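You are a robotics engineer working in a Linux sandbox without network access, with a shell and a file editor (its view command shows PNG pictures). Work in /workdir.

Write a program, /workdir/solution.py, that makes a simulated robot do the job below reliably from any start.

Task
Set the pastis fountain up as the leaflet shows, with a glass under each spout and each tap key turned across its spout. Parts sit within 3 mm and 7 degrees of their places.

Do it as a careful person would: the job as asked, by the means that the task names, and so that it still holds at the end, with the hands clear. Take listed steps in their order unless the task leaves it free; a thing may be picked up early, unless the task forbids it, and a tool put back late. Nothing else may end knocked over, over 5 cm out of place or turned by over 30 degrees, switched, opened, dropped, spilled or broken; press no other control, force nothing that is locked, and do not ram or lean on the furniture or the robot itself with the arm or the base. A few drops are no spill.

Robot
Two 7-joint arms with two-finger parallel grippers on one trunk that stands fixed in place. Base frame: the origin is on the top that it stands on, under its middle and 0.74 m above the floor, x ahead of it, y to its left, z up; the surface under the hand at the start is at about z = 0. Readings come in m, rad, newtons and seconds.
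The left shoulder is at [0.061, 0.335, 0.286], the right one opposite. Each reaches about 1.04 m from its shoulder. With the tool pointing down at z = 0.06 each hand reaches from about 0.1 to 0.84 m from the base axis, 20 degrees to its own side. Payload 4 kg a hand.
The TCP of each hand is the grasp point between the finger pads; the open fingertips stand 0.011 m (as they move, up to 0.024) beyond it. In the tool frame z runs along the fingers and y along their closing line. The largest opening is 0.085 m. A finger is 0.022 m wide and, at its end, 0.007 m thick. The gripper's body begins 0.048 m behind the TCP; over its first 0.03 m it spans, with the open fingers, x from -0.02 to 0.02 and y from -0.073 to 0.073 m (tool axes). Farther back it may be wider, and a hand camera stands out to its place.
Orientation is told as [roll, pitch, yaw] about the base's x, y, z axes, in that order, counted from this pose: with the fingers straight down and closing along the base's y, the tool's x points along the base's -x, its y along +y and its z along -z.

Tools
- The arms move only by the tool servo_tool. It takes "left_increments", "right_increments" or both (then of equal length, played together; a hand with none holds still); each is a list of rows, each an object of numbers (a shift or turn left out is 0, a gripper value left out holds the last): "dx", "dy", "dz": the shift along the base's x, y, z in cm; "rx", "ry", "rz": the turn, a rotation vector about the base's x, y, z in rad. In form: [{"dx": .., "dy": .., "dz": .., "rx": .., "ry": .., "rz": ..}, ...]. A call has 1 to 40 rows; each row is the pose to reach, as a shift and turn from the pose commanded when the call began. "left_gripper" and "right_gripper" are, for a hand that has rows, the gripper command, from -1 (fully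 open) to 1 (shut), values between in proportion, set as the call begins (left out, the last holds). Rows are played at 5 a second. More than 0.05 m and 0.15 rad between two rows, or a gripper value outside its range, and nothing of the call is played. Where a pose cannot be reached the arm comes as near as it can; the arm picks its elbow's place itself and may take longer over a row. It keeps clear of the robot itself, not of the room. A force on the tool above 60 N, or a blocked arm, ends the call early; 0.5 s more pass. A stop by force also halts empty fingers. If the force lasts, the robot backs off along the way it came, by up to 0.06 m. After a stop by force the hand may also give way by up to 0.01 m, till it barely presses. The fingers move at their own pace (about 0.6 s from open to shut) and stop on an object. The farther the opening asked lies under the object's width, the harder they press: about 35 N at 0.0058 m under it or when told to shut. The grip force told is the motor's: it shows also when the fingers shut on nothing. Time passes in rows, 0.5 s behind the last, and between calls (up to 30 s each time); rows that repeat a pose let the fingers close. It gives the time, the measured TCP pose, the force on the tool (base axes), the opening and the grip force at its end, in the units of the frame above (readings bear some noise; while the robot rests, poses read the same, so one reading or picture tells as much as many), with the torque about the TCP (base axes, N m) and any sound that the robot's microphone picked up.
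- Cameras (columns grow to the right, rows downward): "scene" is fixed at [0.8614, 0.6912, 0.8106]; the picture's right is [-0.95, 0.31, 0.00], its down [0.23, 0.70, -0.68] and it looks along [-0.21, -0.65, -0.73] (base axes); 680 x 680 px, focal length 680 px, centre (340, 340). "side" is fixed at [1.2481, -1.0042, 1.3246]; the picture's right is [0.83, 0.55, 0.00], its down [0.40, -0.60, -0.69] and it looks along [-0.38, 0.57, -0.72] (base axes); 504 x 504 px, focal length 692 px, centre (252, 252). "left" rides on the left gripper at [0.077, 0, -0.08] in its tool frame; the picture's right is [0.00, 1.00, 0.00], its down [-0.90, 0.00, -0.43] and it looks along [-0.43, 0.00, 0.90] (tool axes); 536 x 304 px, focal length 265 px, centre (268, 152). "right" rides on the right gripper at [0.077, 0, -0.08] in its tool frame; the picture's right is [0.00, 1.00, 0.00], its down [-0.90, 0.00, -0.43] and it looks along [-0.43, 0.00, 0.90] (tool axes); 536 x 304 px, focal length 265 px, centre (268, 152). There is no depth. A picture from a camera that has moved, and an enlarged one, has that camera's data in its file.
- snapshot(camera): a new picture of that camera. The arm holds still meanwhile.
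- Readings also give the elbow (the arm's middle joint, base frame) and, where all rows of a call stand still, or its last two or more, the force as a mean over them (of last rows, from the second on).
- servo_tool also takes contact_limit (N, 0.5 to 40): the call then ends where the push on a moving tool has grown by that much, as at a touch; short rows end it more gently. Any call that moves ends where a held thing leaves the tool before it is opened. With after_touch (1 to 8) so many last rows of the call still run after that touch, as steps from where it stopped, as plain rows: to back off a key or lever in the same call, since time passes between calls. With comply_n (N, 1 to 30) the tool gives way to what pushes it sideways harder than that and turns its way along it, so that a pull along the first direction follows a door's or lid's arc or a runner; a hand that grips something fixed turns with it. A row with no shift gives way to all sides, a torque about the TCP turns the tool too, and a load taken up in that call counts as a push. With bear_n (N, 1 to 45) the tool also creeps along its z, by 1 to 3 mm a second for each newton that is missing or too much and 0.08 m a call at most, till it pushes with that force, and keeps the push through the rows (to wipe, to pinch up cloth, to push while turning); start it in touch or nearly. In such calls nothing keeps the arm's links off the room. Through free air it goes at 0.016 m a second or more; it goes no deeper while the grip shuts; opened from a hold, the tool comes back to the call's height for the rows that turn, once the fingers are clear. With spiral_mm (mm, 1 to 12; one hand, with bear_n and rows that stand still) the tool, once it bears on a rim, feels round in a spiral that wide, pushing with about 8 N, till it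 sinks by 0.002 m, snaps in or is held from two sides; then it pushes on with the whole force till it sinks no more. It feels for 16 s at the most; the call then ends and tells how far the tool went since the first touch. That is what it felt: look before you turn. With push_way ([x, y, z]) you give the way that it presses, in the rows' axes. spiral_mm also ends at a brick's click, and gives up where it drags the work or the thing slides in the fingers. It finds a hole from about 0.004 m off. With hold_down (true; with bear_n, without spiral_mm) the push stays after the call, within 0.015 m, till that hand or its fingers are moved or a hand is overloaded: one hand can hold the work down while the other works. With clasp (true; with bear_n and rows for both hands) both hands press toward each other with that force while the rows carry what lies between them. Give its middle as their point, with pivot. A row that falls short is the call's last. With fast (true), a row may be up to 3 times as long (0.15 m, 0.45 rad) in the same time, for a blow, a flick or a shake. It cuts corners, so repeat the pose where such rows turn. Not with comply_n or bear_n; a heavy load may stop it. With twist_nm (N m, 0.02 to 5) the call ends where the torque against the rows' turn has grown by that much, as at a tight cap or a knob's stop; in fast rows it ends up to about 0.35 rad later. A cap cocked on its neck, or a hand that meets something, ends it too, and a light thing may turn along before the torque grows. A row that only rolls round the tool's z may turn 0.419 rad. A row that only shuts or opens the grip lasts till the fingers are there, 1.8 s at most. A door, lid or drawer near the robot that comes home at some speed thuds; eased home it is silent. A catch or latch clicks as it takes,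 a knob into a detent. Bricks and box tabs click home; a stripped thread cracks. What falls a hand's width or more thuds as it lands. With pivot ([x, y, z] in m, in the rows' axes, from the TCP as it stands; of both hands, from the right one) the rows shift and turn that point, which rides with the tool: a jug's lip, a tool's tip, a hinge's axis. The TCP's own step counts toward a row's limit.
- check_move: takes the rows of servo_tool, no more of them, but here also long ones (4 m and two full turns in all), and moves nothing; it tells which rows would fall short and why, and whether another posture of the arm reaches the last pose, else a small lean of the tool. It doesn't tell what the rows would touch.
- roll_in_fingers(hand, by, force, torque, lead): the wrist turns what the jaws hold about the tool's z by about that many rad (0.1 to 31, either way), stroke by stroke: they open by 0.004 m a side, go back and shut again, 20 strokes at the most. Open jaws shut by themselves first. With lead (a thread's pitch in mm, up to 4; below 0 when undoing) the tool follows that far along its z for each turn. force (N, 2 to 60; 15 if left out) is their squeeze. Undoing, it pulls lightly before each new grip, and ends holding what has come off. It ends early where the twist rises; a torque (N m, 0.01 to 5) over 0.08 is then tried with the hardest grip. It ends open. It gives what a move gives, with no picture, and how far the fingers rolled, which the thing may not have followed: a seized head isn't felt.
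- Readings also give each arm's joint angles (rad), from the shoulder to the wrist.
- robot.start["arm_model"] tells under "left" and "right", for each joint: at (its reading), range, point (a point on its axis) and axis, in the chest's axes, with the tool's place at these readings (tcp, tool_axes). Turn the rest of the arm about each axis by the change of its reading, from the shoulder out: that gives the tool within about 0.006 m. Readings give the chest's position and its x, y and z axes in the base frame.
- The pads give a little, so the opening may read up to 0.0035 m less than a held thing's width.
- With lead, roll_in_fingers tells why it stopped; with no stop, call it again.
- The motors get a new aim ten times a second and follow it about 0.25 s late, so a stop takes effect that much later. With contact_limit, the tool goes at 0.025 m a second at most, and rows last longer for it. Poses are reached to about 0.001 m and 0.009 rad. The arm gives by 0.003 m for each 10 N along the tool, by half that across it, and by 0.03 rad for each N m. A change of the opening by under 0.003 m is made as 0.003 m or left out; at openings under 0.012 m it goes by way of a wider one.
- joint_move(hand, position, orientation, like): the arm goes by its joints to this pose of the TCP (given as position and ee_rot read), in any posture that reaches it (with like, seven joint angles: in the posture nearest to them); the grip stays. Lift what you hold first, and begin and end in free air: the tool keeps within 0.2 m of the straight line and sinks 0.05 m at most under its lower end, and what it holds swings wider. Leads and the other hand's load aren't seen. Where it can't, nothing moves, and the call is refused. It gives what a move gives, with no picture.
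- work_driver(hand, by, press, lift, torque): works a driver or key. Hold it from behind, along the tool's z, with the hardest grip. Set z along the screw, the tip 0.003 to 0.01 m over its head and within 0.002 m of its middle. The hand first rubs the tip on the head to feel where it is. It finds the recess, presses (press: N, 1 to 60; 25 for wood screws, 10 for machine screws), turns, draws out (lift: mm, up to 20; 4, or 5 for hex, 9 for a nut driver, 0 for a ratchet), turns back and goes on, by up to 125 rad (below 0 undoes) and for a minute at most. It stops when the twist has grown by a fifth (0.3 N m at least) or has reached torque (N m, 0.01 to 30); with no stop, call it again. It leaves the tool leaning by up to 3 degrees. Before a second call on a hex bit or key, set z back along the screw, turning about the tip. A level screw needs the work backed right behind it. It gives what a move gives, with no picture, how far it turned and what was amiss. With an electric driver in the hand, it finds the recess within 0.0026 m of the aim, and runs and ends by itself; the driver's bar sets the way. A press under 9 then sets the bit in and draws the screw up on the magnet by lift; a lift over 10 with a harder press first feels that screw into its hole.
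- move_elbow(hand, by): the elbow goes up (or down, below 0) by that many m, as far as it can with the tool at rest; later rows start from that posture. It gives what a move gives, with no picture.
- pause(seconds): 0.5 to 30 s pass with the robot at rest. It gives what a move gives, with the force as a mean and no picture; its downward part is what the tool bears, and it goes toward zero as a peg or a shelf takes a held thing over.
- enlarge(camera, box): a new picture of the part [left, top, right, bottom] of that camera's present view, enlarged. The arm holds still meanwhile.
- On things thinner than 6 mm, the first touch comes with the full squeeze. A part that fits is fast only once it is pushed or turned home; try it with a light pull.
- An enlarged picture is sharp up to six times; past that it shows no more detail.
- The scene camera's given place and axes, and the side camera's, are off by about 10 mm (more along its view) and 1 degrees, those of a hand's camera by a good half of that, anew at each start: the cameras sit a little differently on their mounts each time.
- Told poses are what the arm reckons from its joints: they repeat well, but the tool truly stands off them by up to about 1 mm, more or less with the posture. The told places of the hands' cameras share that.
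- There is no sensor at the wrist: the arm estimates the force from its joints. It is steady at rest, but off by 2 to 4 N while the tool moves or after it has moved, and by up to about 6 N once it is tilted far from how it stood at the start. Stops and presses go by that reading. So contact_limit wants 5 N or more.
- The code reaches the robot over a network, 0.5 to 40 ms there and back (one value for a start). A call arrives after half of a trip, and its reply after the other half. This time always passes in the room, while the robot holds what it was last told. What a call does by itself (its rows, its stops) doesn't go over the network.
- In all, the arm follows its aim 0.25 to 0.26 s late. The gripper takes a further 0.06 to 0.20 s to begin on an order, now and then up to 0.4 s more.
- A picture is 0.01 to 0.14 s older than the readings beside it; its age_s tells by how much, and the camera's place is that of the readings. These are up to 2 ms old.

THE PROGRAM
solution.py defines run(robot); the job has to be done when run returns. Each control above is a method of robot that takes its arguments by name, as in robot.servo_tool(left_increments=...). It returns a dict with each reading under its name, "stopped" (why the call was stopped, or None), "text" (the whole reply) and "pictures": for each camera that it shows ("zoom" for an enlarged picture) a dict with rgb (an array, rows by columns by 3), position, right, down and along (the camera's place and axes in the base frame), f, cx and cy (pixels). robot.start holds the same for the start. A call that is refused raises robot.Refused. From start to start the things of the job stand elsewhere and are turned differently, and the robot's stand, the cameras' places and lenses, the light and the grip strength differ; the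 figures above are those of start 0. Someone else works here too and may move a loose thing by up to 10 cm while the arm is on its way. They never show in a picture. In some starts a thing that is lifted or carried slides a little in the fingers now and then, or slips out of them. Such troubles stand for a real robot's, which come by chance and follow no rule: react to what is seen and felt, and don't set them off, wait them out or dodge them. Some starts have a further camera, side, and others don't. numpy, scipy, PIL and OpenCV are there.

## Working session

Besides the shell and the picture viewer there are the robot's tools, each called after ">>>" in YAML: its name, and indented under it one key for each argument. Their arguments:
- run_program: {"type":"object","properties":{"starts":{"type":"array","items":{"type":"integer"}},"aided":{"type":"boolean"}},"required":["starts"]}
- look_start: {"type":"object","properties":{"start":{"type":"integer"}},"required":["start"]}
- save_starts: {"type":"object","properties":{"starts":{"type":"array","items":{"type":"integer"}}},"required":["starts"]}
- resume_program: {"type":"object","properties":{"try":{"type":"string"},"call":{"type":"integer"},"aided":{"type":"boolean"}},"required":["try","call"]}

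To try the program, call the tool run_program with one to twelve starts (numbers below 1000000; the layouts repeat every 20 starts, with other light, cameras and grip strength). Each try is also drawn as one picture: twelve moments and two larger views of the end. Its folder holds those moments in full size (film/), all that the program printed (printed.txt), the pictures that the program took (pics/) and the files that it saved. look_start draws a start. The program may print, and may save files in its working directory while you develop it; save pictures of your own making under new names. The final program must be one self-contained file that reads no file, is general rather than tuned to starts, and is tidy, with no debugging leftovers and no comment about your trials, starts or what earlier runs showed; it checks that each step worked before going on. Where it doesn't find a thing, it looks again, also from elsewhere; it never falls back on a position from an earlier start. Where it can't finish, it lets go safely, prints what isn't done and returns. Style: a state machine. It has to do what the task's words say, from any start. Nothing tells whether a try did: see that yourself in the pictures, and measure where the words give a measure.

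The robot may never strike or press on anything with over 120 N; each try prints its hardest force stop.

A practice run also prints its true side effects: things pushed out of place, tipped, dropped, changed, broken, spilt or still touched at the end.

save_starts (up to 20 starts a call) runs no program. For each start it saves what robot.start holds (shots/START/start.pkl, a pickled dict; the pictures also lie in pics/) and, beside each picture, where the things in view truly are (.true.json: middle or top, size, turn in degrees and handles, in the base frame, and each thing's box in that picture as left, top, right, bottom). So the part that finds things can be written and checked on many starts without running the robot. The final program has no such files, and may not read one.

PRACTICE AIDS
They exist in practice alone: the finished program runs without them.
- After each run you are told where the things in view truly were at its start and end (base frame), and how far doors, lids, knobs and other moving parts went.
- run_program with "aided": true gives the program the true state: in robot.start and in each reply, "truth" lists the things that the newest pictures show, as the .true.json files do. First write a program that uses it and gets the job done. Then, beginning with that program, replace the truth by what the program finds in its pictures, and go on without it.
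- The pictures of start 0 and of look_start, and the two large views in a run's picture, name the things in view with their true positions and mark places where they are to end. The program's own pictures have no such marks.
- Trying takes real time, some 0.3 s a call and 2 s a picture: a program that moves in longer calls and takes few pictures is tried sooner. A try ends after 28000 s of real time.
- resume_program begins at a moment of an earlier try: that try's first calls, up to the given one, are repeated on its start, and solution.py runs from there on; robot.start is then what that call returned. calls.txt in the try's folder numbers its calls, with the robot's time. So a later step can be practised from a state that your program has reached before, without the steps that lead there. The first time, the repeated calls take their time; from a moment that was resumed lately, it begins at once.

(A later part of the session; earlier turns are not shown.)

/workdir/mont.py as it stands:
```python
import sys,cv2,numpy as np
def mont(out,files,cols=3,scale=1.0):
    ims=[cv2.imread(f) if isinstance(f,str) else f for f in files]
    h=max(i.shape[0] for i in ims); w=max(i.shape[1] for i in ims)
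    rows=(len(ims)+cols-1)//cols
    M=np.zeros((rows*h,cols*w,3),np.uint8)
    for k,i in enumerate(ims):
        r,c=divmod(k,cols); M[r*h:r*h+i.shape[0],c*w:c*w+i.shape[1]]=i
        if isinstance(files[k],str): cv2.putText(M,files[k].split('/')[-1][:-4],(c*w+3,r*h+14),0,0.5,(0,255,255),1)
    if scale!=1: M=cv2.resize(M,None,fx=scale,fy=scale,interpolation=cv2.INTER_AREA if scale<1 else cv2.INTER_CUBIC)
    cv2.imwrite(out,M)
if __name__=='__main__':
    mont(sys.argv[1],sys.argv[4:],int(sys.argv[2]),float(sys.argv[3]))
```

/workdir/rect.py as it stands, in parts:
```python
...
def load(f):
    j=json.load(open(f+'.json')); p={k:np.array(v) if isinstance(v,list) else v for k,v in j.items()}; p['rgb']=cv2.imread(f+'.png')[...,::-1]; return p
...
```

View /workdir/start0/pics/000_scene.png

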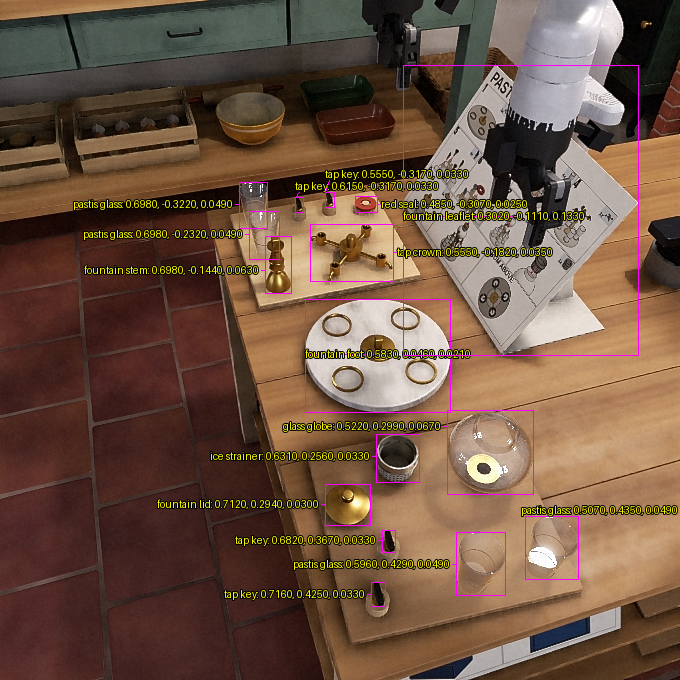

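```bash
cd /workdir && ls runs/002_start11 runs/002_start11/pics && python3 -c "
import pickle
for r in ('003_start0','004_start0'):
    L=pickle.load(open(f'runs/{r}/log.pkl','rb'))
    print(r,len(L))
    for i,l in enumerate(L): print(i,l['cam'],l['tag'],'box' in l,l['position'].round(3) if hasattr(l['position'],'round') else l['position'],round(l['f']))
" && head -40 truth_all.txt
```

```text
runs/002_start11:
calls.txt
film
film.png
pics
printed.txt
solution.py

runs/002_start11/pics:
000_left.json
000_left.png
000_right.json
000_right.png
000_scene.json
000_scene.png
000_side.json
000_side.png
002_scene.json
002_scene.png
003_zoom.json
003_zoom.png
004_zoom.json
004_zoom.png
005_zoom.json
005_zoom.png
006_zoom.json
006_zoom.png
007_zoom.json
007_zoom.png
008_zoom.json
008_zoom.png
009_zoom.json
009_zoom.png
010_zoom.json
010_zoom.png
011_zoom.json
011_zoom.png
012_zoom.json
012_zoom.png
013_zoom.json
013_zoom.png
014_zoom.json
014_zoom.png
015_zoom.json
015_zoom.png
016_zoom.json
016_zoom.png
017_zoom.json
017_zoom.png
018_zoom.json
018_zoom.png
003_start0 56
0 right foot False [0.453 0.046 0.291] 265
1 right foot True [0.453 0.046 0.291] 397
2 right foot False [0.493 0.139 0.291] 265
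3 right foot True [0.493 0.139 0.291] 397
4 right foot False [0.587 0.175 0.291] 265
5 right foot True [0.587 0.175 0.291] 395
6 right foot False [0.677 0.134 0.292] 265
7 right foot True [0.677 0.134 0.292] 397
8 right foot False [0.712 0.051 0.291] 265
9 right foot True [0.712 0.051 0.291] 395
10 right foot False [0.588 0.176 0.291] 265
11 right foot True [0.588 0.176 0.291] 395
12 right foot False [0.453 0.045 0.291] 265
13 right foot True [0.453 0.045 0.291] 395
14 right footpeg False [0.51  0.047 0.184] 265
15 right footpeg True [0.51  0.047 0.184] 857
16 right stem False [ 0.594 -0.143  0.279] 265
17 right stem True [ 0.594 -0.143  0.279] 606
18 right crown False [ 0.451 -0.182  0.251] 265
19 right crown True [ 0.451 -0.182  0.251] 488
20 right seal False [ 0.412 -0.233  0.242] 265
21 right seal True [ 0.412 -0.233  0.242] 1221
22 right key False [ 0.528 -0.317  0.212] 265
23 right key True [ 0.528 -0.317  0.212] 1007
24 right key False [ 0.469 -0.317  0.214] 265
25 right key True [ 0.469 -0.317  0.214] 1020
26 right glass False [ 0.595 -0.322  0.265] 265
27 right glass True [ 0.595 -0.322  0.265] 726
28 right glass False [ 0.595 -0.233  0.266] 265
29 right glass True [ 0.595 -0.233  0.266] 726
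30 left foot False [0.454 0.045 0.291] 265
31 left foot True [0.454 0.045 0.291] 395
32 left foot False [ 0.494 -0.048  0.291] 265
33 left foot True [ 0.494 -0.048  0.291] 395
34 left foot False [ 0.588 -0.085  0.291] 265
35 left foot True [ 0.588 -0.085  0.291] 397
36 left foot False [ 0.679 -0.043  0.29 ] 265
37 left foot True [ 0.679 -0.043  0.29 ] 397
38 left foot False [0.713 0.04  0.29 ] 265
39 left foot True [0.713 0.04  0.291] 395
40 left foot False [ 0.587 -0.084  0.291] 265
41 left foot True [ 0.587 -0.084  0.291] 397
42 left foot False [0.456 0.044 0.291] 265
43 left foot True [0.456 0.044 0.291] 395
44 left footpeg False [0.51  0.045 0.183] 265
45 left footpeg True [0.51  0.045 0.183] 857
46 left globe False [0.415 0.298 0.291] 265
47 left globe True [0.415 0.298 0.291] 504
48 left strainer False [0.511 0.254 0.285] 265
49 left strainer True [0.511 0.254 0.285] 1060
50 left lid False [0.605 0.292 0.254] 265
51 left lid True [0.605 0.292 0.254] 937
52 left glass False [0.404 0.434 0.264] 265
53 left glass True [0.404 0.434 0.264] 726
54 left glass False [0.494 0.428 0.266] 265
55 left glass True [0.494 0.428 0.266] 726
004_start0 71
0 right foot False [0.453 0.046 0.291] 265
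1 right foot True [0.453 0.046 0.291] 397
2 right foot False [0.574 0.175 0.291] 265
3 right foot True [0.574 0.175 0.291] 397
4 right foot False [0.71  0.063 0.292] 265
5 right foot True [0.71  0.063 0.292] 397
6 right foot False [0.573 0.176 0.291] 265
7 right foot True [0.573 0.176 0.291] 395
8 right foot False [0.453 0.046 0.291] 265
9 right foot True [0.453 0.046 0.291] 395
10 left foot False [0.455 0.045 0.29 ] 265
11 left foot True [0.455 0.045 0.29 ] 395
12 left foot False [ 0.575 -0.084  0.291] 265
13 left foot True [ 0.575 -0.084  0.291] 397
14 left foot False [0.711 0.027 0.29 ] 265
15 left foot True [0.711 0.027 0.29 ] 395
16 left foot False [ 0.574 -0.084  0.291] 265
17 left foot True [ 0.574 -0.084  0.291] 395
18 left foot False [0.455 0.045 0.291] 265
19 left foot True [0.455 0.045 0.291] 395
20 right fountain stem held False [ 0.62  -0.144  0.329] 265
21 right fountain stem held True [ 0.62  -0.144  0.329] 485
22 left fountain stem side False [0.613 0.289 0.266] 265
23 left fountain stem side True [0.613 0.289 0.266] 1520
24 left fountain stem side True [0.613 0.289 0.266] 1104
25 left fountain stem side True [0.613 0.289 0.266] 1074
26 left fountain stem below False [0.613 0.289 0.266] 265
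27 left fountain stem below True [0.613 0.289 0.266] 1366
28 right tap crown held False [ 0.478 -0.182  0.329] 265
29 right tap crown held True [ 0.478 -0.182  0.329] 584
30 left tap crown side False [0.613 0.289 0.266] 265
31 left tap crown side True [0.613 0.289 0.266] 541
32 left tap crown side False [0.613 0.289 0.266] 265
33 left tap crown side True [0.613 0.289 0.266] 1366
34 left tap crown side True [0.613 0.289 0.266] 1366
35 left tap crown below False [0.613 0.289 0.266] 265
36 left tap crown below True [0.613 0.289 0.266] 1366
37 right tap key held False [ 0.614 -0.24   0.33 ] 265
38 right tap key held True [ 0.614 -0.24   0.33 ] 666
39 left tap key side False [0.613 0.289 0.266] 265
40 left tap key side True [0.613 0.289 0.266] 1520
41 left tap key side False [0.613 0.289 0.266] 265
42 left tap key side True [0.613 0.289 0.266] 1520
43 right red seal held False [ 0.408 -0.307  0.329] 265
44 right red seal held True [ 0.408 -0.307  0.329] 620
45 left red seal side False [0.613 0.289 0.266] 265
46 left red seal side True [0.613 0.289 0.266] 1520
47 right pastis glass held False [ 0.697 -0.245  0.33 ] 265
48 right pastis glass held True [ 0.697 -0.245  0.33 ] 597
49 left pastis glass side False [0.613 0.289 0.266] 265
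50 left pastis glass side True [0.613 0.289 0.266] 1321
51 left pastis glass side True [0.613 0.289 0.266] 1089
52 left pastis glass side True [0.613 0.289 0.266] 1074
53 left glass globe held False [0.446 0.302 0.33 ] 265
54 left glass globe held True [0.446 0.302 0.33 ] 445
55 right glass globe side False [ 0.618 -0.2    0.25 ] 265
56 right glass globe side True [ 0.618 -0.2    0.25 ] 606
57 right glass globe side True [ 0.618 -0.2    0.25 ] 1046
58 right glass globe side True [ 0.618 -0.2    0.25 ] 1046
59 right glass globe below False [ 0.619 -0.199  0.25 ] 265
60 right glass globe below True [ 0.619 -0.199  0.25 ] 1300
61 left ice strainer held False [0.555 0.26  0.329] 265
62 left ice strainer held True [0.555 0.26  0.329] 672
63 right ice strainer side False [ 0.619 -0.199  0.25 ] 265
64 right ice strainer side True [ 0.619 -0.199  0.25 ] 1168
65 left fountain lid held False [0.636 0.298 0.328] 265
66 left fountain lid held True [0.636 0.298 0.328] 666
67 right fountain lid side False [ 0.619 -0.199  0.25 ] 265
68 right fountain lid side True [ 0.619 -0.199  0.25 ] 1135
69 right fountain lid below False [ 0.619 -0.2    0.25 ] 265
70 right fountain lid below True [ 0.619 -0.2    0.25 ] 1300
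--- 0 ['000_left.png', '000_right.png', '000_scene.png', '000_side.png']
   fountain foot [0.583, 0.046, 0.021] [0.228, 0.228, 0.042] 81.0 [0.0, 0.042] 
   fountain leaflet [0.302, -0.111, 0.133] [0.42, 0.193, 0.265] 91.0 [0.0, 0.265] 
   fountain lid [0.712, 0.294, 0.03] [0.058, 0.058, 0.035] 86.0 [0.012, 0.047] 
   fountain stem [0.698, -0.144, 0.063] [0.044, 0.044, 0.102] 90.0 [0.012, 0.114] 
   glass globe [0.522, 0.299, 0.067] [0.11, 0.11, 0.11] 86.0 [0.012, 0.122] 
   ice strainer [0.631, 0.256, 0.033] [0.057, 0.057, 0.041] 86.0 [0.012, 0.053] 
   pastis glass [0.507, 0.435, 0.049] [0.052, 0.052, 0.074] 86.0 [0.012, 0.086] 
   pastis glass [0.596, 0.429, 0.049] [0.052, 0.052, 0.074] 86.0 [0.012, 0.086] 
   pastis glass [0.698, -0.322, 0.049] [0.052, 0.052, 0.074] 90.0 [0.012, 0.086] 
   pastis glass [0.698, -0.232, 0.049] [0.052, 0.052, 0.074] 90.0 [0.012, 0.086] 
   red seal [0.485, -0.307, 0.025] [0.042, 0.04, 0.005] 90.0 [0.022, 0.027] 
   tap crown [0.555, -0.182, 0.035] [0.123, 0.123, 0.046] 90.0 [0.012, 0.058] 
   tap key [0.555, -0.317, 0.033] [0.026, 0.016, 0.037] 90.0 [0.014, 0.051] 
   tap key [0.615, -0.317, 0.033] [0.026, 0.016, 0.037] 90.0 [0.014, 0.051] 
   tap key [0.682, 0.367, 0.033] [0.026, 0.016, 0.037] 86.0 [0.014, 0.051] 
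   tap key [0.716, 0.425, 0.033] [0.026, 0.016, 0.037] 86.0 [0.014, 0.051] 
--- 1 ['000_left.png', '000_right.png', '000_scene.png', '000_side.png']
   fountain foot [0.583, 0.038, 0.021] [0.228, 0.228, 0.042] 92.0 [0.0, 0.042] 
   fountain lid [0.708, 0.275, 0.03] [0.058, 0.058, 0.035] 84.0 [0.012, 0.047] 
   fountain stem [0.697, -0.154, 0.063] [0.044, 0.044, 0.102] 88.0 [0.012, 0.114] 
   glass globe [0.518, 0.285, 0.067] [0.11, 0.11, 0.11] 84.0 [0.012, 0.122] 
   ice strainer [0.626, 0.239, 0.033] [0.057, 0.057, 0.041] 84.0 [0.012, 0.053] 
   pale fountain parts board [0.591, -0.239, 0.015] [0.26, 0.29, 0.03] 88.0 [0.0, 0.03] 
   pastis glass [0.507, 0.422, 0.049] [0.052, 0.052, 0.074] 84.0 [0.012, 0.086] 
   pastis glass [0.597, 0.413, 0.049] [0.052, 0.052, 0.074] 84.0 [0.012, 0.086] 
   pastis glass [0.691, -0.332, 0.049] [0.052, 0.052, 0.074] 88.0 [0.012, 0.086] 
   pastis glass [0.694, -0.242, 0.049] [0.052, 0.052, 0.074] 88.0 [0.012, 0.086] 
   red seal [0.479, -0.31, 0.025] [0.042, 0.04, 0.005] 88.0 [0.022, 0.027] 
   tap crown [0.553, -0.187, 0.035] [0.123, 0.123, 0.046] 88.0 [0.012, 0.058] 
   tap key [0.548, -0.322, 0.033] [0.026, 0.016, 0.037] 88.0 [0.014, 0.051] 
   tap key [0.608, -0.324, 0.033] [0.026, 0.016, 0.037] 88.0 [0.014, 0.051] 
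   tap key [0.681, 0.349, 0.033] [0.026, 0.016, 0.037] 84.0 [0.014, 0.051] 
   tap key [0.717, 0.405, 0.033] [0.026, 0.016, 0.037] 84.0 [0.014, 0.051] 
--- 2 ['000_left.png', '000_right.png', '000_scene.png', '000_side.png']
   fountain foot [0.575, 0.05, 0.021] [0.228, 0.228, 0.042] 90.0 [0.0, 0.042] 
   fountain leaflet [0.282, -0.124, 0.133] [0.42, 0.193, 0.265] 94.0 [0.0, 0.265] 
   fountain lid [0.657, 0.291, 0.03] [0.058, 0.058, 0.035] 87.0 [0.012, 0.047] 
   fountain stem [0.693, -0.154, 0.063] [0.044, 0.044, 0.102] 89.0 [0.012, 0.114] 
   glass globe [0.467, 0.292, 0.067] [0.11, 0.11, 0.11] 87.0 [0.012, 0.122] 
```

```bash
cd /workdir && python3 mont.py tmp/a.png 4 0.7 runs/002_start11/pics/00[3-9]_zoom.png runs/002_start11/pics/01[0-8]_zoom.png && python3 -c "
import pickle,sys,cv2
from mont import mont
L=pickle.load(open('runs/003_start0/log.pkl','rb'))
mont('tmp/b.png',[L[i]['rgb'][...,::-1] for i in (0,15,16,17,18,19,20,21,22,23,26,27,46,47,48,49,50,51,52,53)],4,0.9)
"
```

```text
(no output)
```

View /workdir/tmp/a.png

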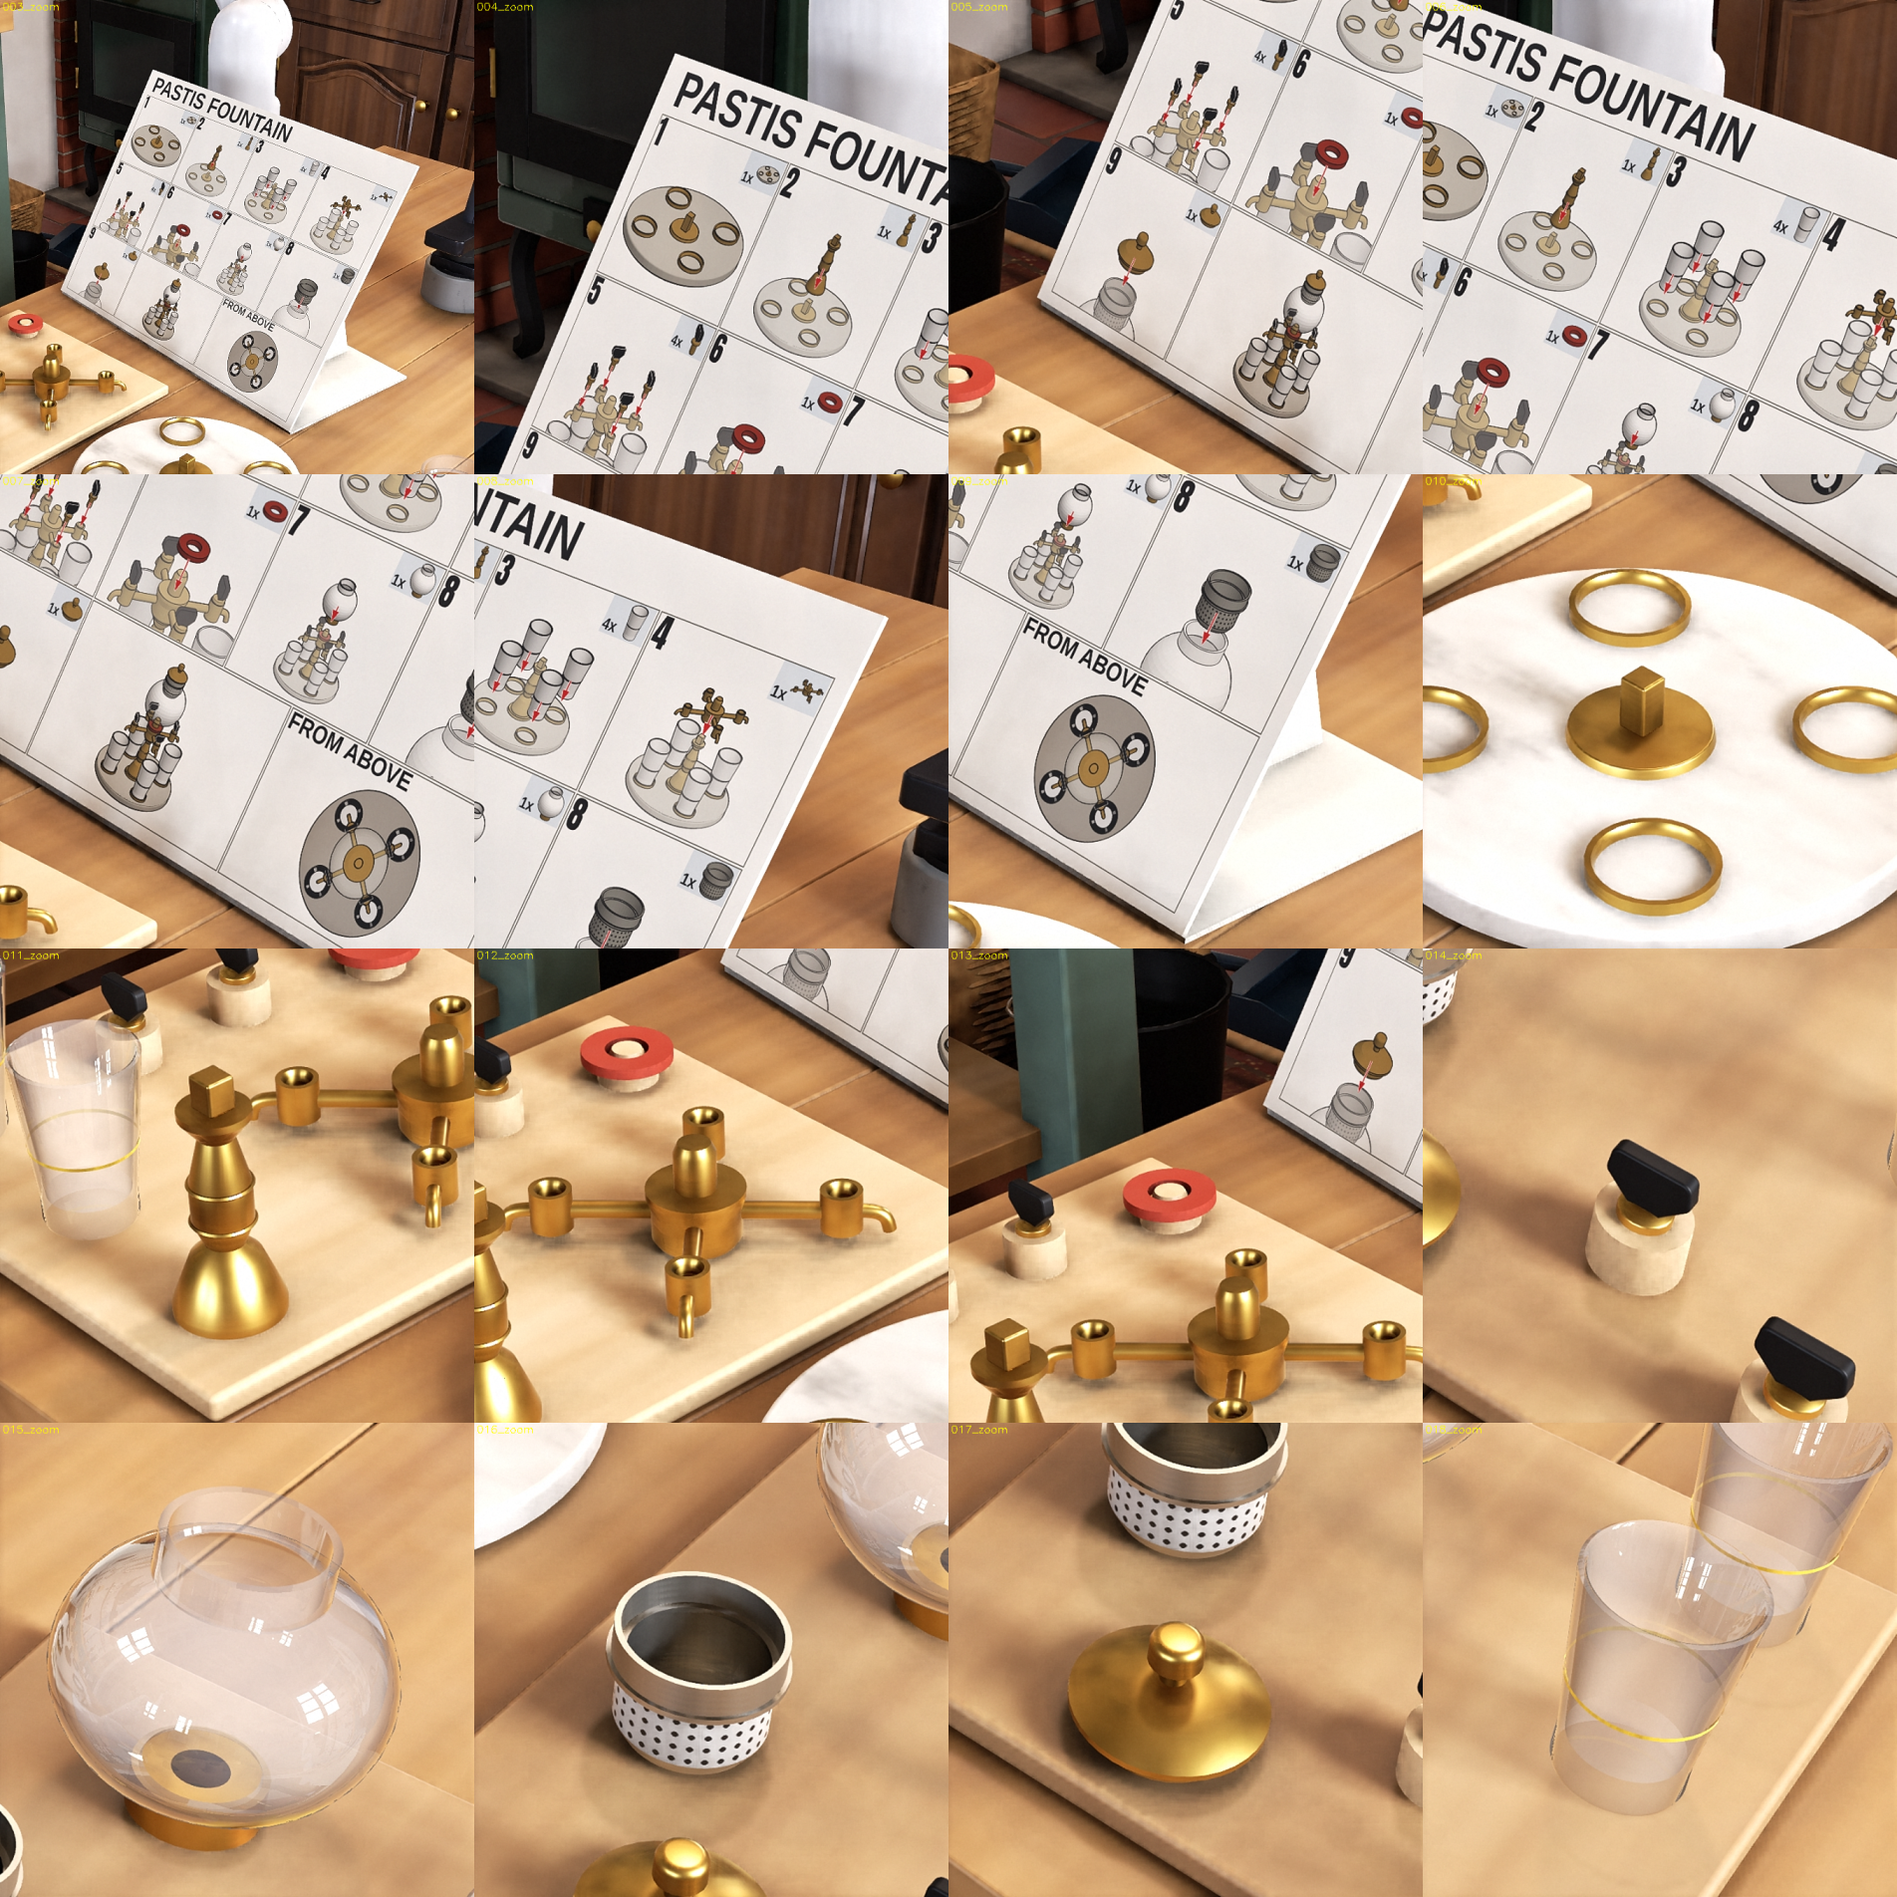

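View /workdir/tmp/b.png

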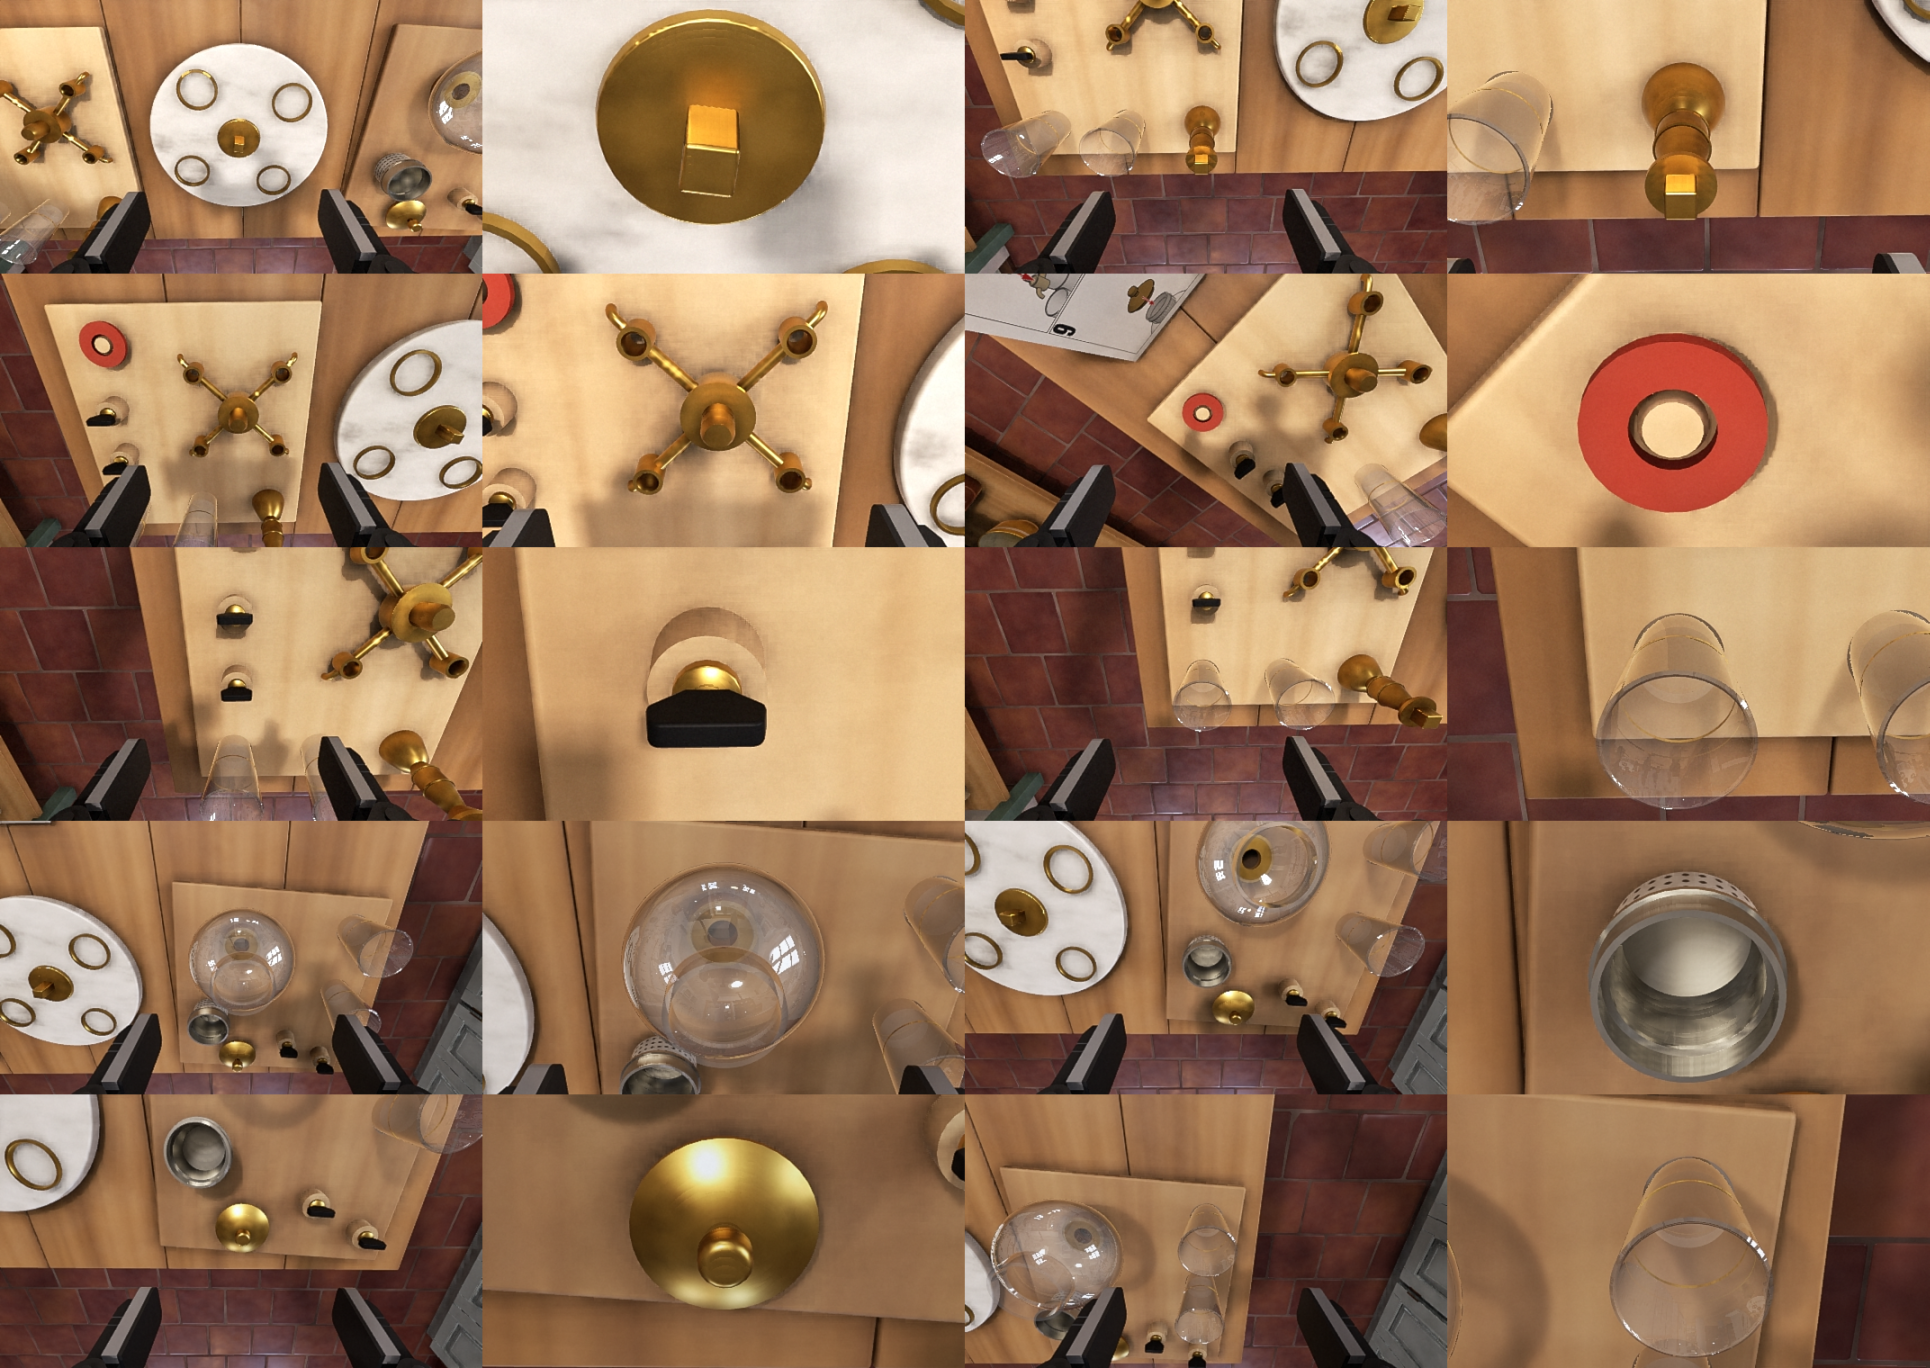

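```bash
cd /workdir && df -h . | tail -1 && cat runs/005_start1/printed.txt | tail -75 && python3 - <<'E'
import pickle,numpy as np
for i in range(20):
    s=pickle.load(open(f'shots/{i}/start.pkl','rb'))
    print(i,s['left_position'],s['right_position'],s['chest position'],list(s['pictures']),[ (round(p['f']),p['rgb'].shape[:2]) for p in s['pictures'].values()],np.round(s['pictures']['scene']['position'],2))
print(s.keys()); print(s['arm_model']['left'])
E
```

```text
/dev/vda        252G  1.7G   80G   3% /
corr t 35.2 e [ 0.2 -0.1  0.1] w [-9.  2.  3.] tip [-0.   -1.11  0.1 ] F [-0.5, 0.2, 0.8]
corr t 36.1 e [-0.1  0.  -0.1] w [ 4. -3. -4.] tip [ 0.22  0.4  -0.1 ] F [-0.3, 0.4, -0.1]
corr t 37.0 e [-0.2  0.  -0.3] w [ 4. -3. -4.] tip [ 0.12  0.4  -0.3 ] F [-0.4, 0.4, -0.1]
corr t 37.9 e [-0.3  0.  -0.4] w [-2.  5.  5.] tip [-0.82 -0.25 -0.4 ] F [0.4, 0.1, 0.8]
corr t 38.8 e [ 0.7 -0.9  0.7] w [ 2. -0. -1.] tip [ 0.75 -0.67  0.7 ] F [-0.4, 0.4, 0.9]
down t 39.7 e [ 1.2 -0.3  0.4] w [ 0.  0. -1.] tip [ 1.2 -0.3  0.4] F [-0.2, 0.1, 1.1]
down t 40.6 e [1.1 0.  0.2] w [ 0.  2. -1.] tip [0.87 0.05 0.2 ] F [-0.3, -0.2, 1.4]
down t 41.5 e [1.  0.  0.9] w [ 0.  2. -1.] tip [0.77 0.05 0.9 ] F [-0.1, -0.2, 1.8]
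down t 42.5 e [ 0.4 -0.7  0.4] w [ 0.  2. -1.] tip [ 0.17 -0.65  0.4 ] F [-0.1, 0.3, 1.7]
dx .2 t 43.1 e [ 0.4 -0.5  0.7] w [ 2. -0. -1.] tip [ 0.45 -0.27  0.7 ] F [0.0, 0.3, 1.7]
dx .2 t 43.9 e [1.1 0.3 0.6] w [ 0.  2. -1.] tip [0.87 0.35 0.6 ] F [-0.3, 0.1, 1.6]
dx .2 t 44.6 e [1.2 0.1 0.7] w [ 0.  2. -1.] tip [0.97 0.15 0.7 ] F [-0.3, 0.0, 1.6]
dx .2 t 45.3 e [1.2 0.1 0.7] w [ 2. -0. -1.] tip [1.25 0.33 0.7 ] F [-0.2, 0.0, 1.5]
dx .2 t 46.0 e [1.2 0.2 0.7] w [ 0.  2. -1.] tip [0.97 0.25 0.7 ] F [-0.2, 0.0, 1.5]
dy -.2 t 46.7 e [1.2 0.2 0.7] w [ 0.  2. -1.] tip [0.97 0.25 0.7 ] F [-0.2, 0.0, 1.5]
dy -.2 t 47.4 e [ 2.1 -0.4  0.9] w [ 0.  0. -1.] tip [ 2.1 -0.4  0.9] F [-0.2, -0.1, 1.4]
dy -.2 t 48.1 e [ 2.  -0.4  0.7] w [ 0.  2. -1.] tip [ 1.77 -0.35  0.7 ] F [-0.2, 0.0, 1.3]
dy -.2 t 48.8 e [ 2.  -0.3  0.8] w [ 0.  2. -1.] tip [ 1.77 -0.25  0.8 ] F [-0.2, -0.1, 1.3]
dy -.2 t 49.5 e [ 1.2 -1.2  0.7] w [ 2. -0. -1.] tip [ 1.25 -0.97  0.7 ] F [-0.1, 0.3, 1.1]
zero t 50.2 e [ 1.2 -1.2  0.7] w [ 2. -0. -1.] tip [ 1.25 -0.97  0.7 ] F [-0.1, 0.3, 1.1]
zero t 50.9 e [ 1.2 -1.2  0.6] w [ 0.  2. -1.] tip [ 0.97 -1.15  0.6 ] F [-0.2, 0.3, 1.1]
   | right hand out of reach, approached as far as the arm can: row 16 (row 16: joint 4 at its end (1 is at the shoulder); short by 0.006 m and 0.07 rad)
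sight t 54.6 e [-12.5   2.6  -6.3] w [  4.  -1. 185.] tip [-12.46   3.11  -6.3 ] F [-0.3, -0.1, 1.0]
above t 56.1 e [-0.5 -0.2 -0.5] w [-4.  3.  0.] tip [-0.88 -0.63 -0.5 ] F [-0.2, 0.0, 0.4]
first t 57.8 e [ 0.5 -0.1  0.3] w [ 3. -3. -0.] tip [0.81 0.24 0.3 ] F [0.0, 0.2, 2.1]
paused t 59.8 e [ 0.5 -0.1  0.3] w [ 3. -3. -0.] tip [0.81 0.24 0.3 ] F [-0.1, 0.2, 2.0]
corr t 60.7 e [ 0.5 -0.1  0.3] w [ 3. -3. -0.] tip [0.81 0.24 0.3 ] F [-0.1, 0.2, 2.0]
corr t 61.6 e [-0.3  0.5 -0.8] w [-5.  5.  0.] tip [-0.84 -0.1  -0.8 ] F [-0.6, 0.3, 0.9]
corr t 62.5 e [ 0.6 -0.6  0.3] w [ 2. -2. -0.] tip [ 0.83 -0.34  0.3 ] F [-0.7, 0.9, 0.8]
corr t 63.4 e [-0.2  0.5  0.8] w [ 2. -2. -0.] tip [0.03 0.76 0.8 ] F [-0.3, 0.2, 1.2]
corr t 64.3 e [-0.9 -0.5 -0.6] w [-4.  3. -1.] tip [-1.28 -0.93 -0.6 ] F [0.1, 0.3, 1.6]
down t 65.2 e [-0.7 -0.3 -0.5] w [-4.  3. -1.] tip [-1.08 -0.73 -0.5 ] F [-0.2, 0.1, 1.5]
down t 66.1 e [-0.8 -0.4 -0.6] w [-4.  3. -1.] tip [-1.18 -0.83 -0.6 ] F [-0.5, -0.3, 1.5]
down t 67.0 e [-0.7 -0.  -0.3] w [-4.  3. -1.] tip [-1.08 -0.43 -0.3 ] F [-0.8, -0.4, 1.4]
down t 67.9 e [-0.5 -0.  -1.1] w [-5.  5.  0.] tip [-1.04 -0.6  -1.1 ] F [-1.2, -0.6, 1.5]
dx .2 t 68.6 e [-0.4 -0.  -0.8] w [-4.  3.  0.] tip [-0.78 -0.43 -0.8 ] F [-1.2, -0.6, 1.5]
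dx .2 t 69.3 e [-0.4 -0.  -0.8] w [-4.  3.  0.] tip [-0.78 -0.43 -0.8 ] F [-1.2, -0.7, 1.5]
dx .2 t 70.0 e [-0.4 -0.  -0.8] w [-4.  3.  0.] tip [-0.78 -0.43 -0.8 ] F [-1.2, -0.7, 1.5]
dx .2 t 70.7 e [ 0.5 -0.9 -0.8] w [-4.  3.  0.] tip [ 0.12 -1.33 -0.8 ] F [-1.0, -0.5, 1.2]
dx .2 t 71.4 e [ 0.3 -0.8 -0.8] w [-4.  3.  0.] tip [-0.08 -1.23 -0.8 ] F [-0.9, -0.5, 1.2]
dy -.2 t 72.1 e [ 0.4 -0.8 -0.7] w [-4.  3.  0.] tip [ 0.02 -1.23 -0.7 ] F [-0.9, -0.5, 1.2]
dy -.2 t 72.8 e [ 0.4 -0.8 -0.7] w [-4.  3.  0.] tip [ 0.02 -1.23 -0.7 ] F [-1.0, -0.5, 1.2]
dy -.2 t 73.5 e [ 0.4 -0.8 -0.7] w [-4.  3.  0.] tip [ 0.02 -1.23 -0.7 ] F [-0.9, -0.4, 1.1]
dy -.2 t 74.2 e [ 0.4 -0.8 -0.7] w [-4.  3.  0.] tip [ 0.02 -1.23 -0.7 ] F [-1.0, -0.5, 1.2]
dy -.2 t 75.0 e [ 0.4 -0.8 -0.7] w [-4.  3.  0.] tip [ 0.02 -1.23 -0.7 ] F [-0.9, -0.5, 1.1]
zero t 75.7 e [ 0.4 -0.8 -0.7] w [-4.  3.  0.] tip [ 0.02 -1.23 -0.7 ] F [-1.0, -0.5, 1.1]
zero t 76.4 e [ 0.4 -0.8 -0.7] w [-4.  3.  0.] tip [ 0.02 -1.23 -0.7 ] F [-1.0, -0.5, 1.2]
{'stopped': None, 'text': 'right hand would fall short: row 1 (row 1: joint 4 at its end (1 is at the shoulder); short by 0.187 m and 0.0 rad; no clear posture reaches the last pose from here)', 'right hand would fall short': 'row 1 (row 1: joint 4 at its end (1 is at the shoulder); short by 0.187 m and 0.0 rad; no clear posture reaches the last pose from here)', 'pictures': {}}
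t: 76.4
left_position: [0.5001, 0.4, 0.3]
left_ee_rot: [-0.002, 0.0, 0.002]
left_wrist_force: [0.9, 0.1, 1.2]
left_mean force: [0.89, 0.07, 1.21]
left_torque: [0.03, 0.05, 0.02]
left_width: 0.0853
left_grasp_force: 0.0
left_joint angles: [-0.609, 0.419, -0.677, 1.449, 0.262, 1.365, 3.061]
left_elbow: [0.1929, 0.431, 0.6719]
right_position: [0.6504, -0.0008, 0.1713]
right_ee_rot: [0.0, -0.005, -2.3]
right_wrist_force: [-1.0, -0.5, 1.2]
right_mean force: [-0.99, -0.5, 1.18]
right_torque: [-0.06, -0.2, -0.1]
right_width: 0.0853
right_grasp_force: 0.0
right_joint angles: [0.44, 1.061, -0.272, 0.571, 0.239, 1.534, 0.255]
right_elbow: [0.3941, -0.179, 0.4929]
right joints allow a turn about the tool's z of: [3.491, -2.967]
chest position: [-0.0001, 0.0002, 0.2858]
chest axes: [[1.0, 0.0, 0.0], [0.0, 1.0, 0.0], [0.0, 0.0, 1.0]]
0.06 77.3 0.06 0.1
0.03 78.2 0.03 0.0
0.02 79.1 0.02 0.1
0.014 80.0 0.014 0.1
0.0 80.9 0.0 28.0
0 [0.4446, 0.1164, 0.2965] [0.4539, -0.2988, 0.2915] [-0.0001, -0.0002, 0.2857] ['scene', 'right', 'left', 'side'] [(680, (680, 680)), (265, (304, 536)), (265, (304, 536)), (692, (504, 504))] [0.86 0.69 0.81]
1 [0.4523, 0.0847, 0.3369] [0.4641, -0.2832, 0.2436] [-0.0001, 0.0002, 0.2858] ['scene', 'right', 'left', 'side'] [(561, (680, 680)), (265, (304, 536)), (265, (304, 536)), (522, (504, 504))] [1.19 0.56 0.76]
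2 [0.44, 0.1323, 0.2955] [0.4401, -0.3191, 0.2741] [0.0, 0.0003, 0.2857] ['scene', 'right', 'left', 'side'] [(767, (680, 680)), (265, (304, 536)), (265, (304, 536)), (561, (504, 504))] [1.32 0.85 0.91]
3 [0.4494, 0.0959, 0.3079] [0.449, -0.3053, 0.274] [0.0, 0.0001, 0.2859] ['scene', 'right', 'left', 'side'] [(618, (680, 680)), (265, (304, 536)), (265, (304, 536)), (587, (504, 504))] [0.92 0.63 0.86]
4 [0.4504, 0.0915, 0.2824] [0.4473, -0.3097, 0.2472] [0.0002, -0.0001, 0.286] ['scene', 'right', 'left', 'side'] [(742, (680, 680)), (265, (304, 536)), (265, (304, 536)), (495, (504, 504))] [ 1.   -0.52  0.82]
5 [0.445, 0.1162, 0.2734] [0.492, -0.2313, 0.2439] [0.0, 0.0001, 0.2858] ['scene', 'right', 'left', 'side'] [(723, (680, 680)), (265, (304, 536)), (265, (304, 536)), (605, (504, 504))] [ 0.97 -0.42  0.9 ]
6 [0.4401, 0.133, 0.2855] [0.4893, -0.2375, 0.2708] [0.0, 0.0, 0.2857] ['scene', 'right', 'left', 'side'] [(719, (680, 680)), (265, (304, 536)), (265, (304, 536)), (455, (504, 504))] [ 1.03 -0.38  0.89]
7 [0.4379, 0.1392, 0.3417] [0.4407, -0.3176, 0.3005] [0.0001, -0.0001, 0.2858] ['scene', 'right', 'left', 'side'] [(843, (680, 680)), (265, (304, 536)), (265, (304, 536)), (551, (504, 504))] [1.05 0.88 1.06]
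8 [0.4497, 0.0943, 0.247] [0.5267, -0.2557, 0.2731] [0.0002, -0.0, 0.2858] ['scene', 'right', 'left', 'side'] [(649, (680, 680)), (265, (304, 536)), (265, (304, 536)), (558, (504, 504))] [ 0.81 -0.49  0.96]
9 [0.4455, 0.1106, 0.2928] [0.487, -0.2422, 0.3184] [0.0001, 0.0001, 0.2857] ['scene', 'right', 'left', 'side'] [(934, (680, 680)), (265, (304, 536)), (265, (304, 536)), (692, (504, 504))] [0.96 1.06 0.87]
10 [0.4463, 0.111, 0.3267] [0.5226, -0.3722, 0.2506] [0.0001, -0.0001, 0.2858] ['scene', 'right', 'left', 'side'] [(766, (680, 680)), (265, (304, 536)), (265, (304, 536)), (692, (504, 504))] [1.24 0.76 1.06]
11 [0.4392, 0.1352, 0.3356] [0.4554, -0.2961, 0.2857] [0.0001, -0.0001, 0.2857] ['scene', 'right', 'left', 'side'] [(557, (680, 680)), (265, (304, 536)), (265, (304, 536)), (574, (504, 504))] [1.24 0.61 0.66]
12 [0.4339, 0.1539, 0.3425] [0.4921, -0.2312, 0.2564] [0.0, -0.0, 0.2859] ['scene', 'right', 'left', 'side'] [(680, (680, 680)), (265, (304, 536)), (265, (304, 536)), (552, (504, 504))] [ 0.82 -0.57  0.89]
13 [0.4385, 0.14, 0.2597] [0.468, -0.2767, 0.3214] [0.0001, -0.0, 0.2858] ['scene', 'right', 'left', 'side'] [(591, (680, 680)), (265, (304, 536)), (265, (304, 536)), (514, (504, 504))] [1.02 0.5  0.91]
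14 [0.3683, 0.0776, 0.3387] [0.457, -0.2959, 0.3099] [0.0001, 0.0001, 0.2857] ['scene', 'right', 'left', 'side'] [(557, (680, 680)), (265, (304, 536)), (265, (304, 536)), (565, (504, 504))] [1.23 0.57 0.7 ]
15 [0.4421, 0.1266, 0.2742] [0.4723, -0.2695, 0.2467] [-0.0001, 0.0, 0.2858] ['scene', 'right', 'left', 'side'] [(727, (680, 680)), (265, (304, 536)), (265, (304, 536)), (478, (504, 504))] [ 1.13 -0.38  0.84]
16 [0.44, 0.1332, 0.2547] [0.4455, -0.3113, 0.2902] [0.0, -0.0002, 0.2856] ['scene', 'right', 'left', 'side'] [(621, (680, 680)), (265, (304, 536)), (265, (304, 536)), (522, (504, 504))] [0.94 0.6  0.86]
17 [0.4325, 0.1558, 0.3339] [0.4658, -0.3438, 0.277] [-0.0, 0.0001, 0.286] ['scene', 'right', 'left', 'side'] [(558, (680, 680)), (265, (304, 536)), (265, (304, 536)), (692, (504, 504))] [1.07 0.54 0.87]
18 [0.4462, 0.1117, 0.2841] [0.4806, -0.2541, 0.3349] [-0.0001, 0.0, 0.2859] ['scene', 'right', 'left', 'side'] [(560, (680, 680)), (265, (304, 536)), (265, (304, 536)), (692, (504, 504))] [1.21 0.57 0.71]
19 [0.4313, 0.1588, 0.3467] [0.4962, -0.3096, 0.3009] [0.0, -0.0001, 0.2859] ['scene', 'right', 'left', 'side'] [(652, (680, 680)), (265, (304, 536)), (265, (304, 536)), (415, (504, 504))] [ 0.93 -0.46  0.91]
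dict_keys(['stopped', 'text', 't', 'left_position', 'left_ee_rot', 'left_wrist_force', 'left_torque', 'left_width', 'left_grasp_force', 'left_joint angles', 'left_elbow', 'right_position', 'right_ee_rot', 'right_wrist_force', 'right_torque', 'right_width', 'right_grasp_force', 'right_joint angles', 'right_elbow', 'chest position', 'chest axes', 'pictures', 'arm_model'])
{'at': [-0.17663, 0.34069, -0.86359, 1.44164, 0.25779, 1.47742, 2.46004], 'range': [[-3.05433, 3.05433], [-2.19911, 2.19911], [-3.05433, 3.05433], [0.03491, 2.53073], [-3.05433, 3.05433], [-2.04204, 2.04204], [-3.05433, 3.05433]], 'point': [[0.06, 0.33, -0.1283], [0.0591, 0.3353, 0.0], [0.1271, 0.3539, 0.1983], [0.1926, 0.3614, 0.3982], [0.3499, 0.2257, 0.3803], [0.4316, 0.159, 0.3703], [0.4314, 0.159, 0.2029]], 'axis': [[0.0, 0.0, -1.0], [-0.1758, 0.9844, 0.0], [0.3289, 0.0587, 0.9425], [0.5911, 0.7656, -0.254], [0.7727, -0.6278, -0.0939], [0.6305, 0.7762, -0.0002], [-0.0006, 0.0003, -1.0]], 'slides': [False, False, False, False, False, False, False], 'tcp': [0.4313, 0.159, 0.0608], 'tool_axes': [[-1.0, 0.0007, 0.0006], [0.0007, 1.0, 0.0003], [-0.0006, 0.0003, -1.0]]}
```

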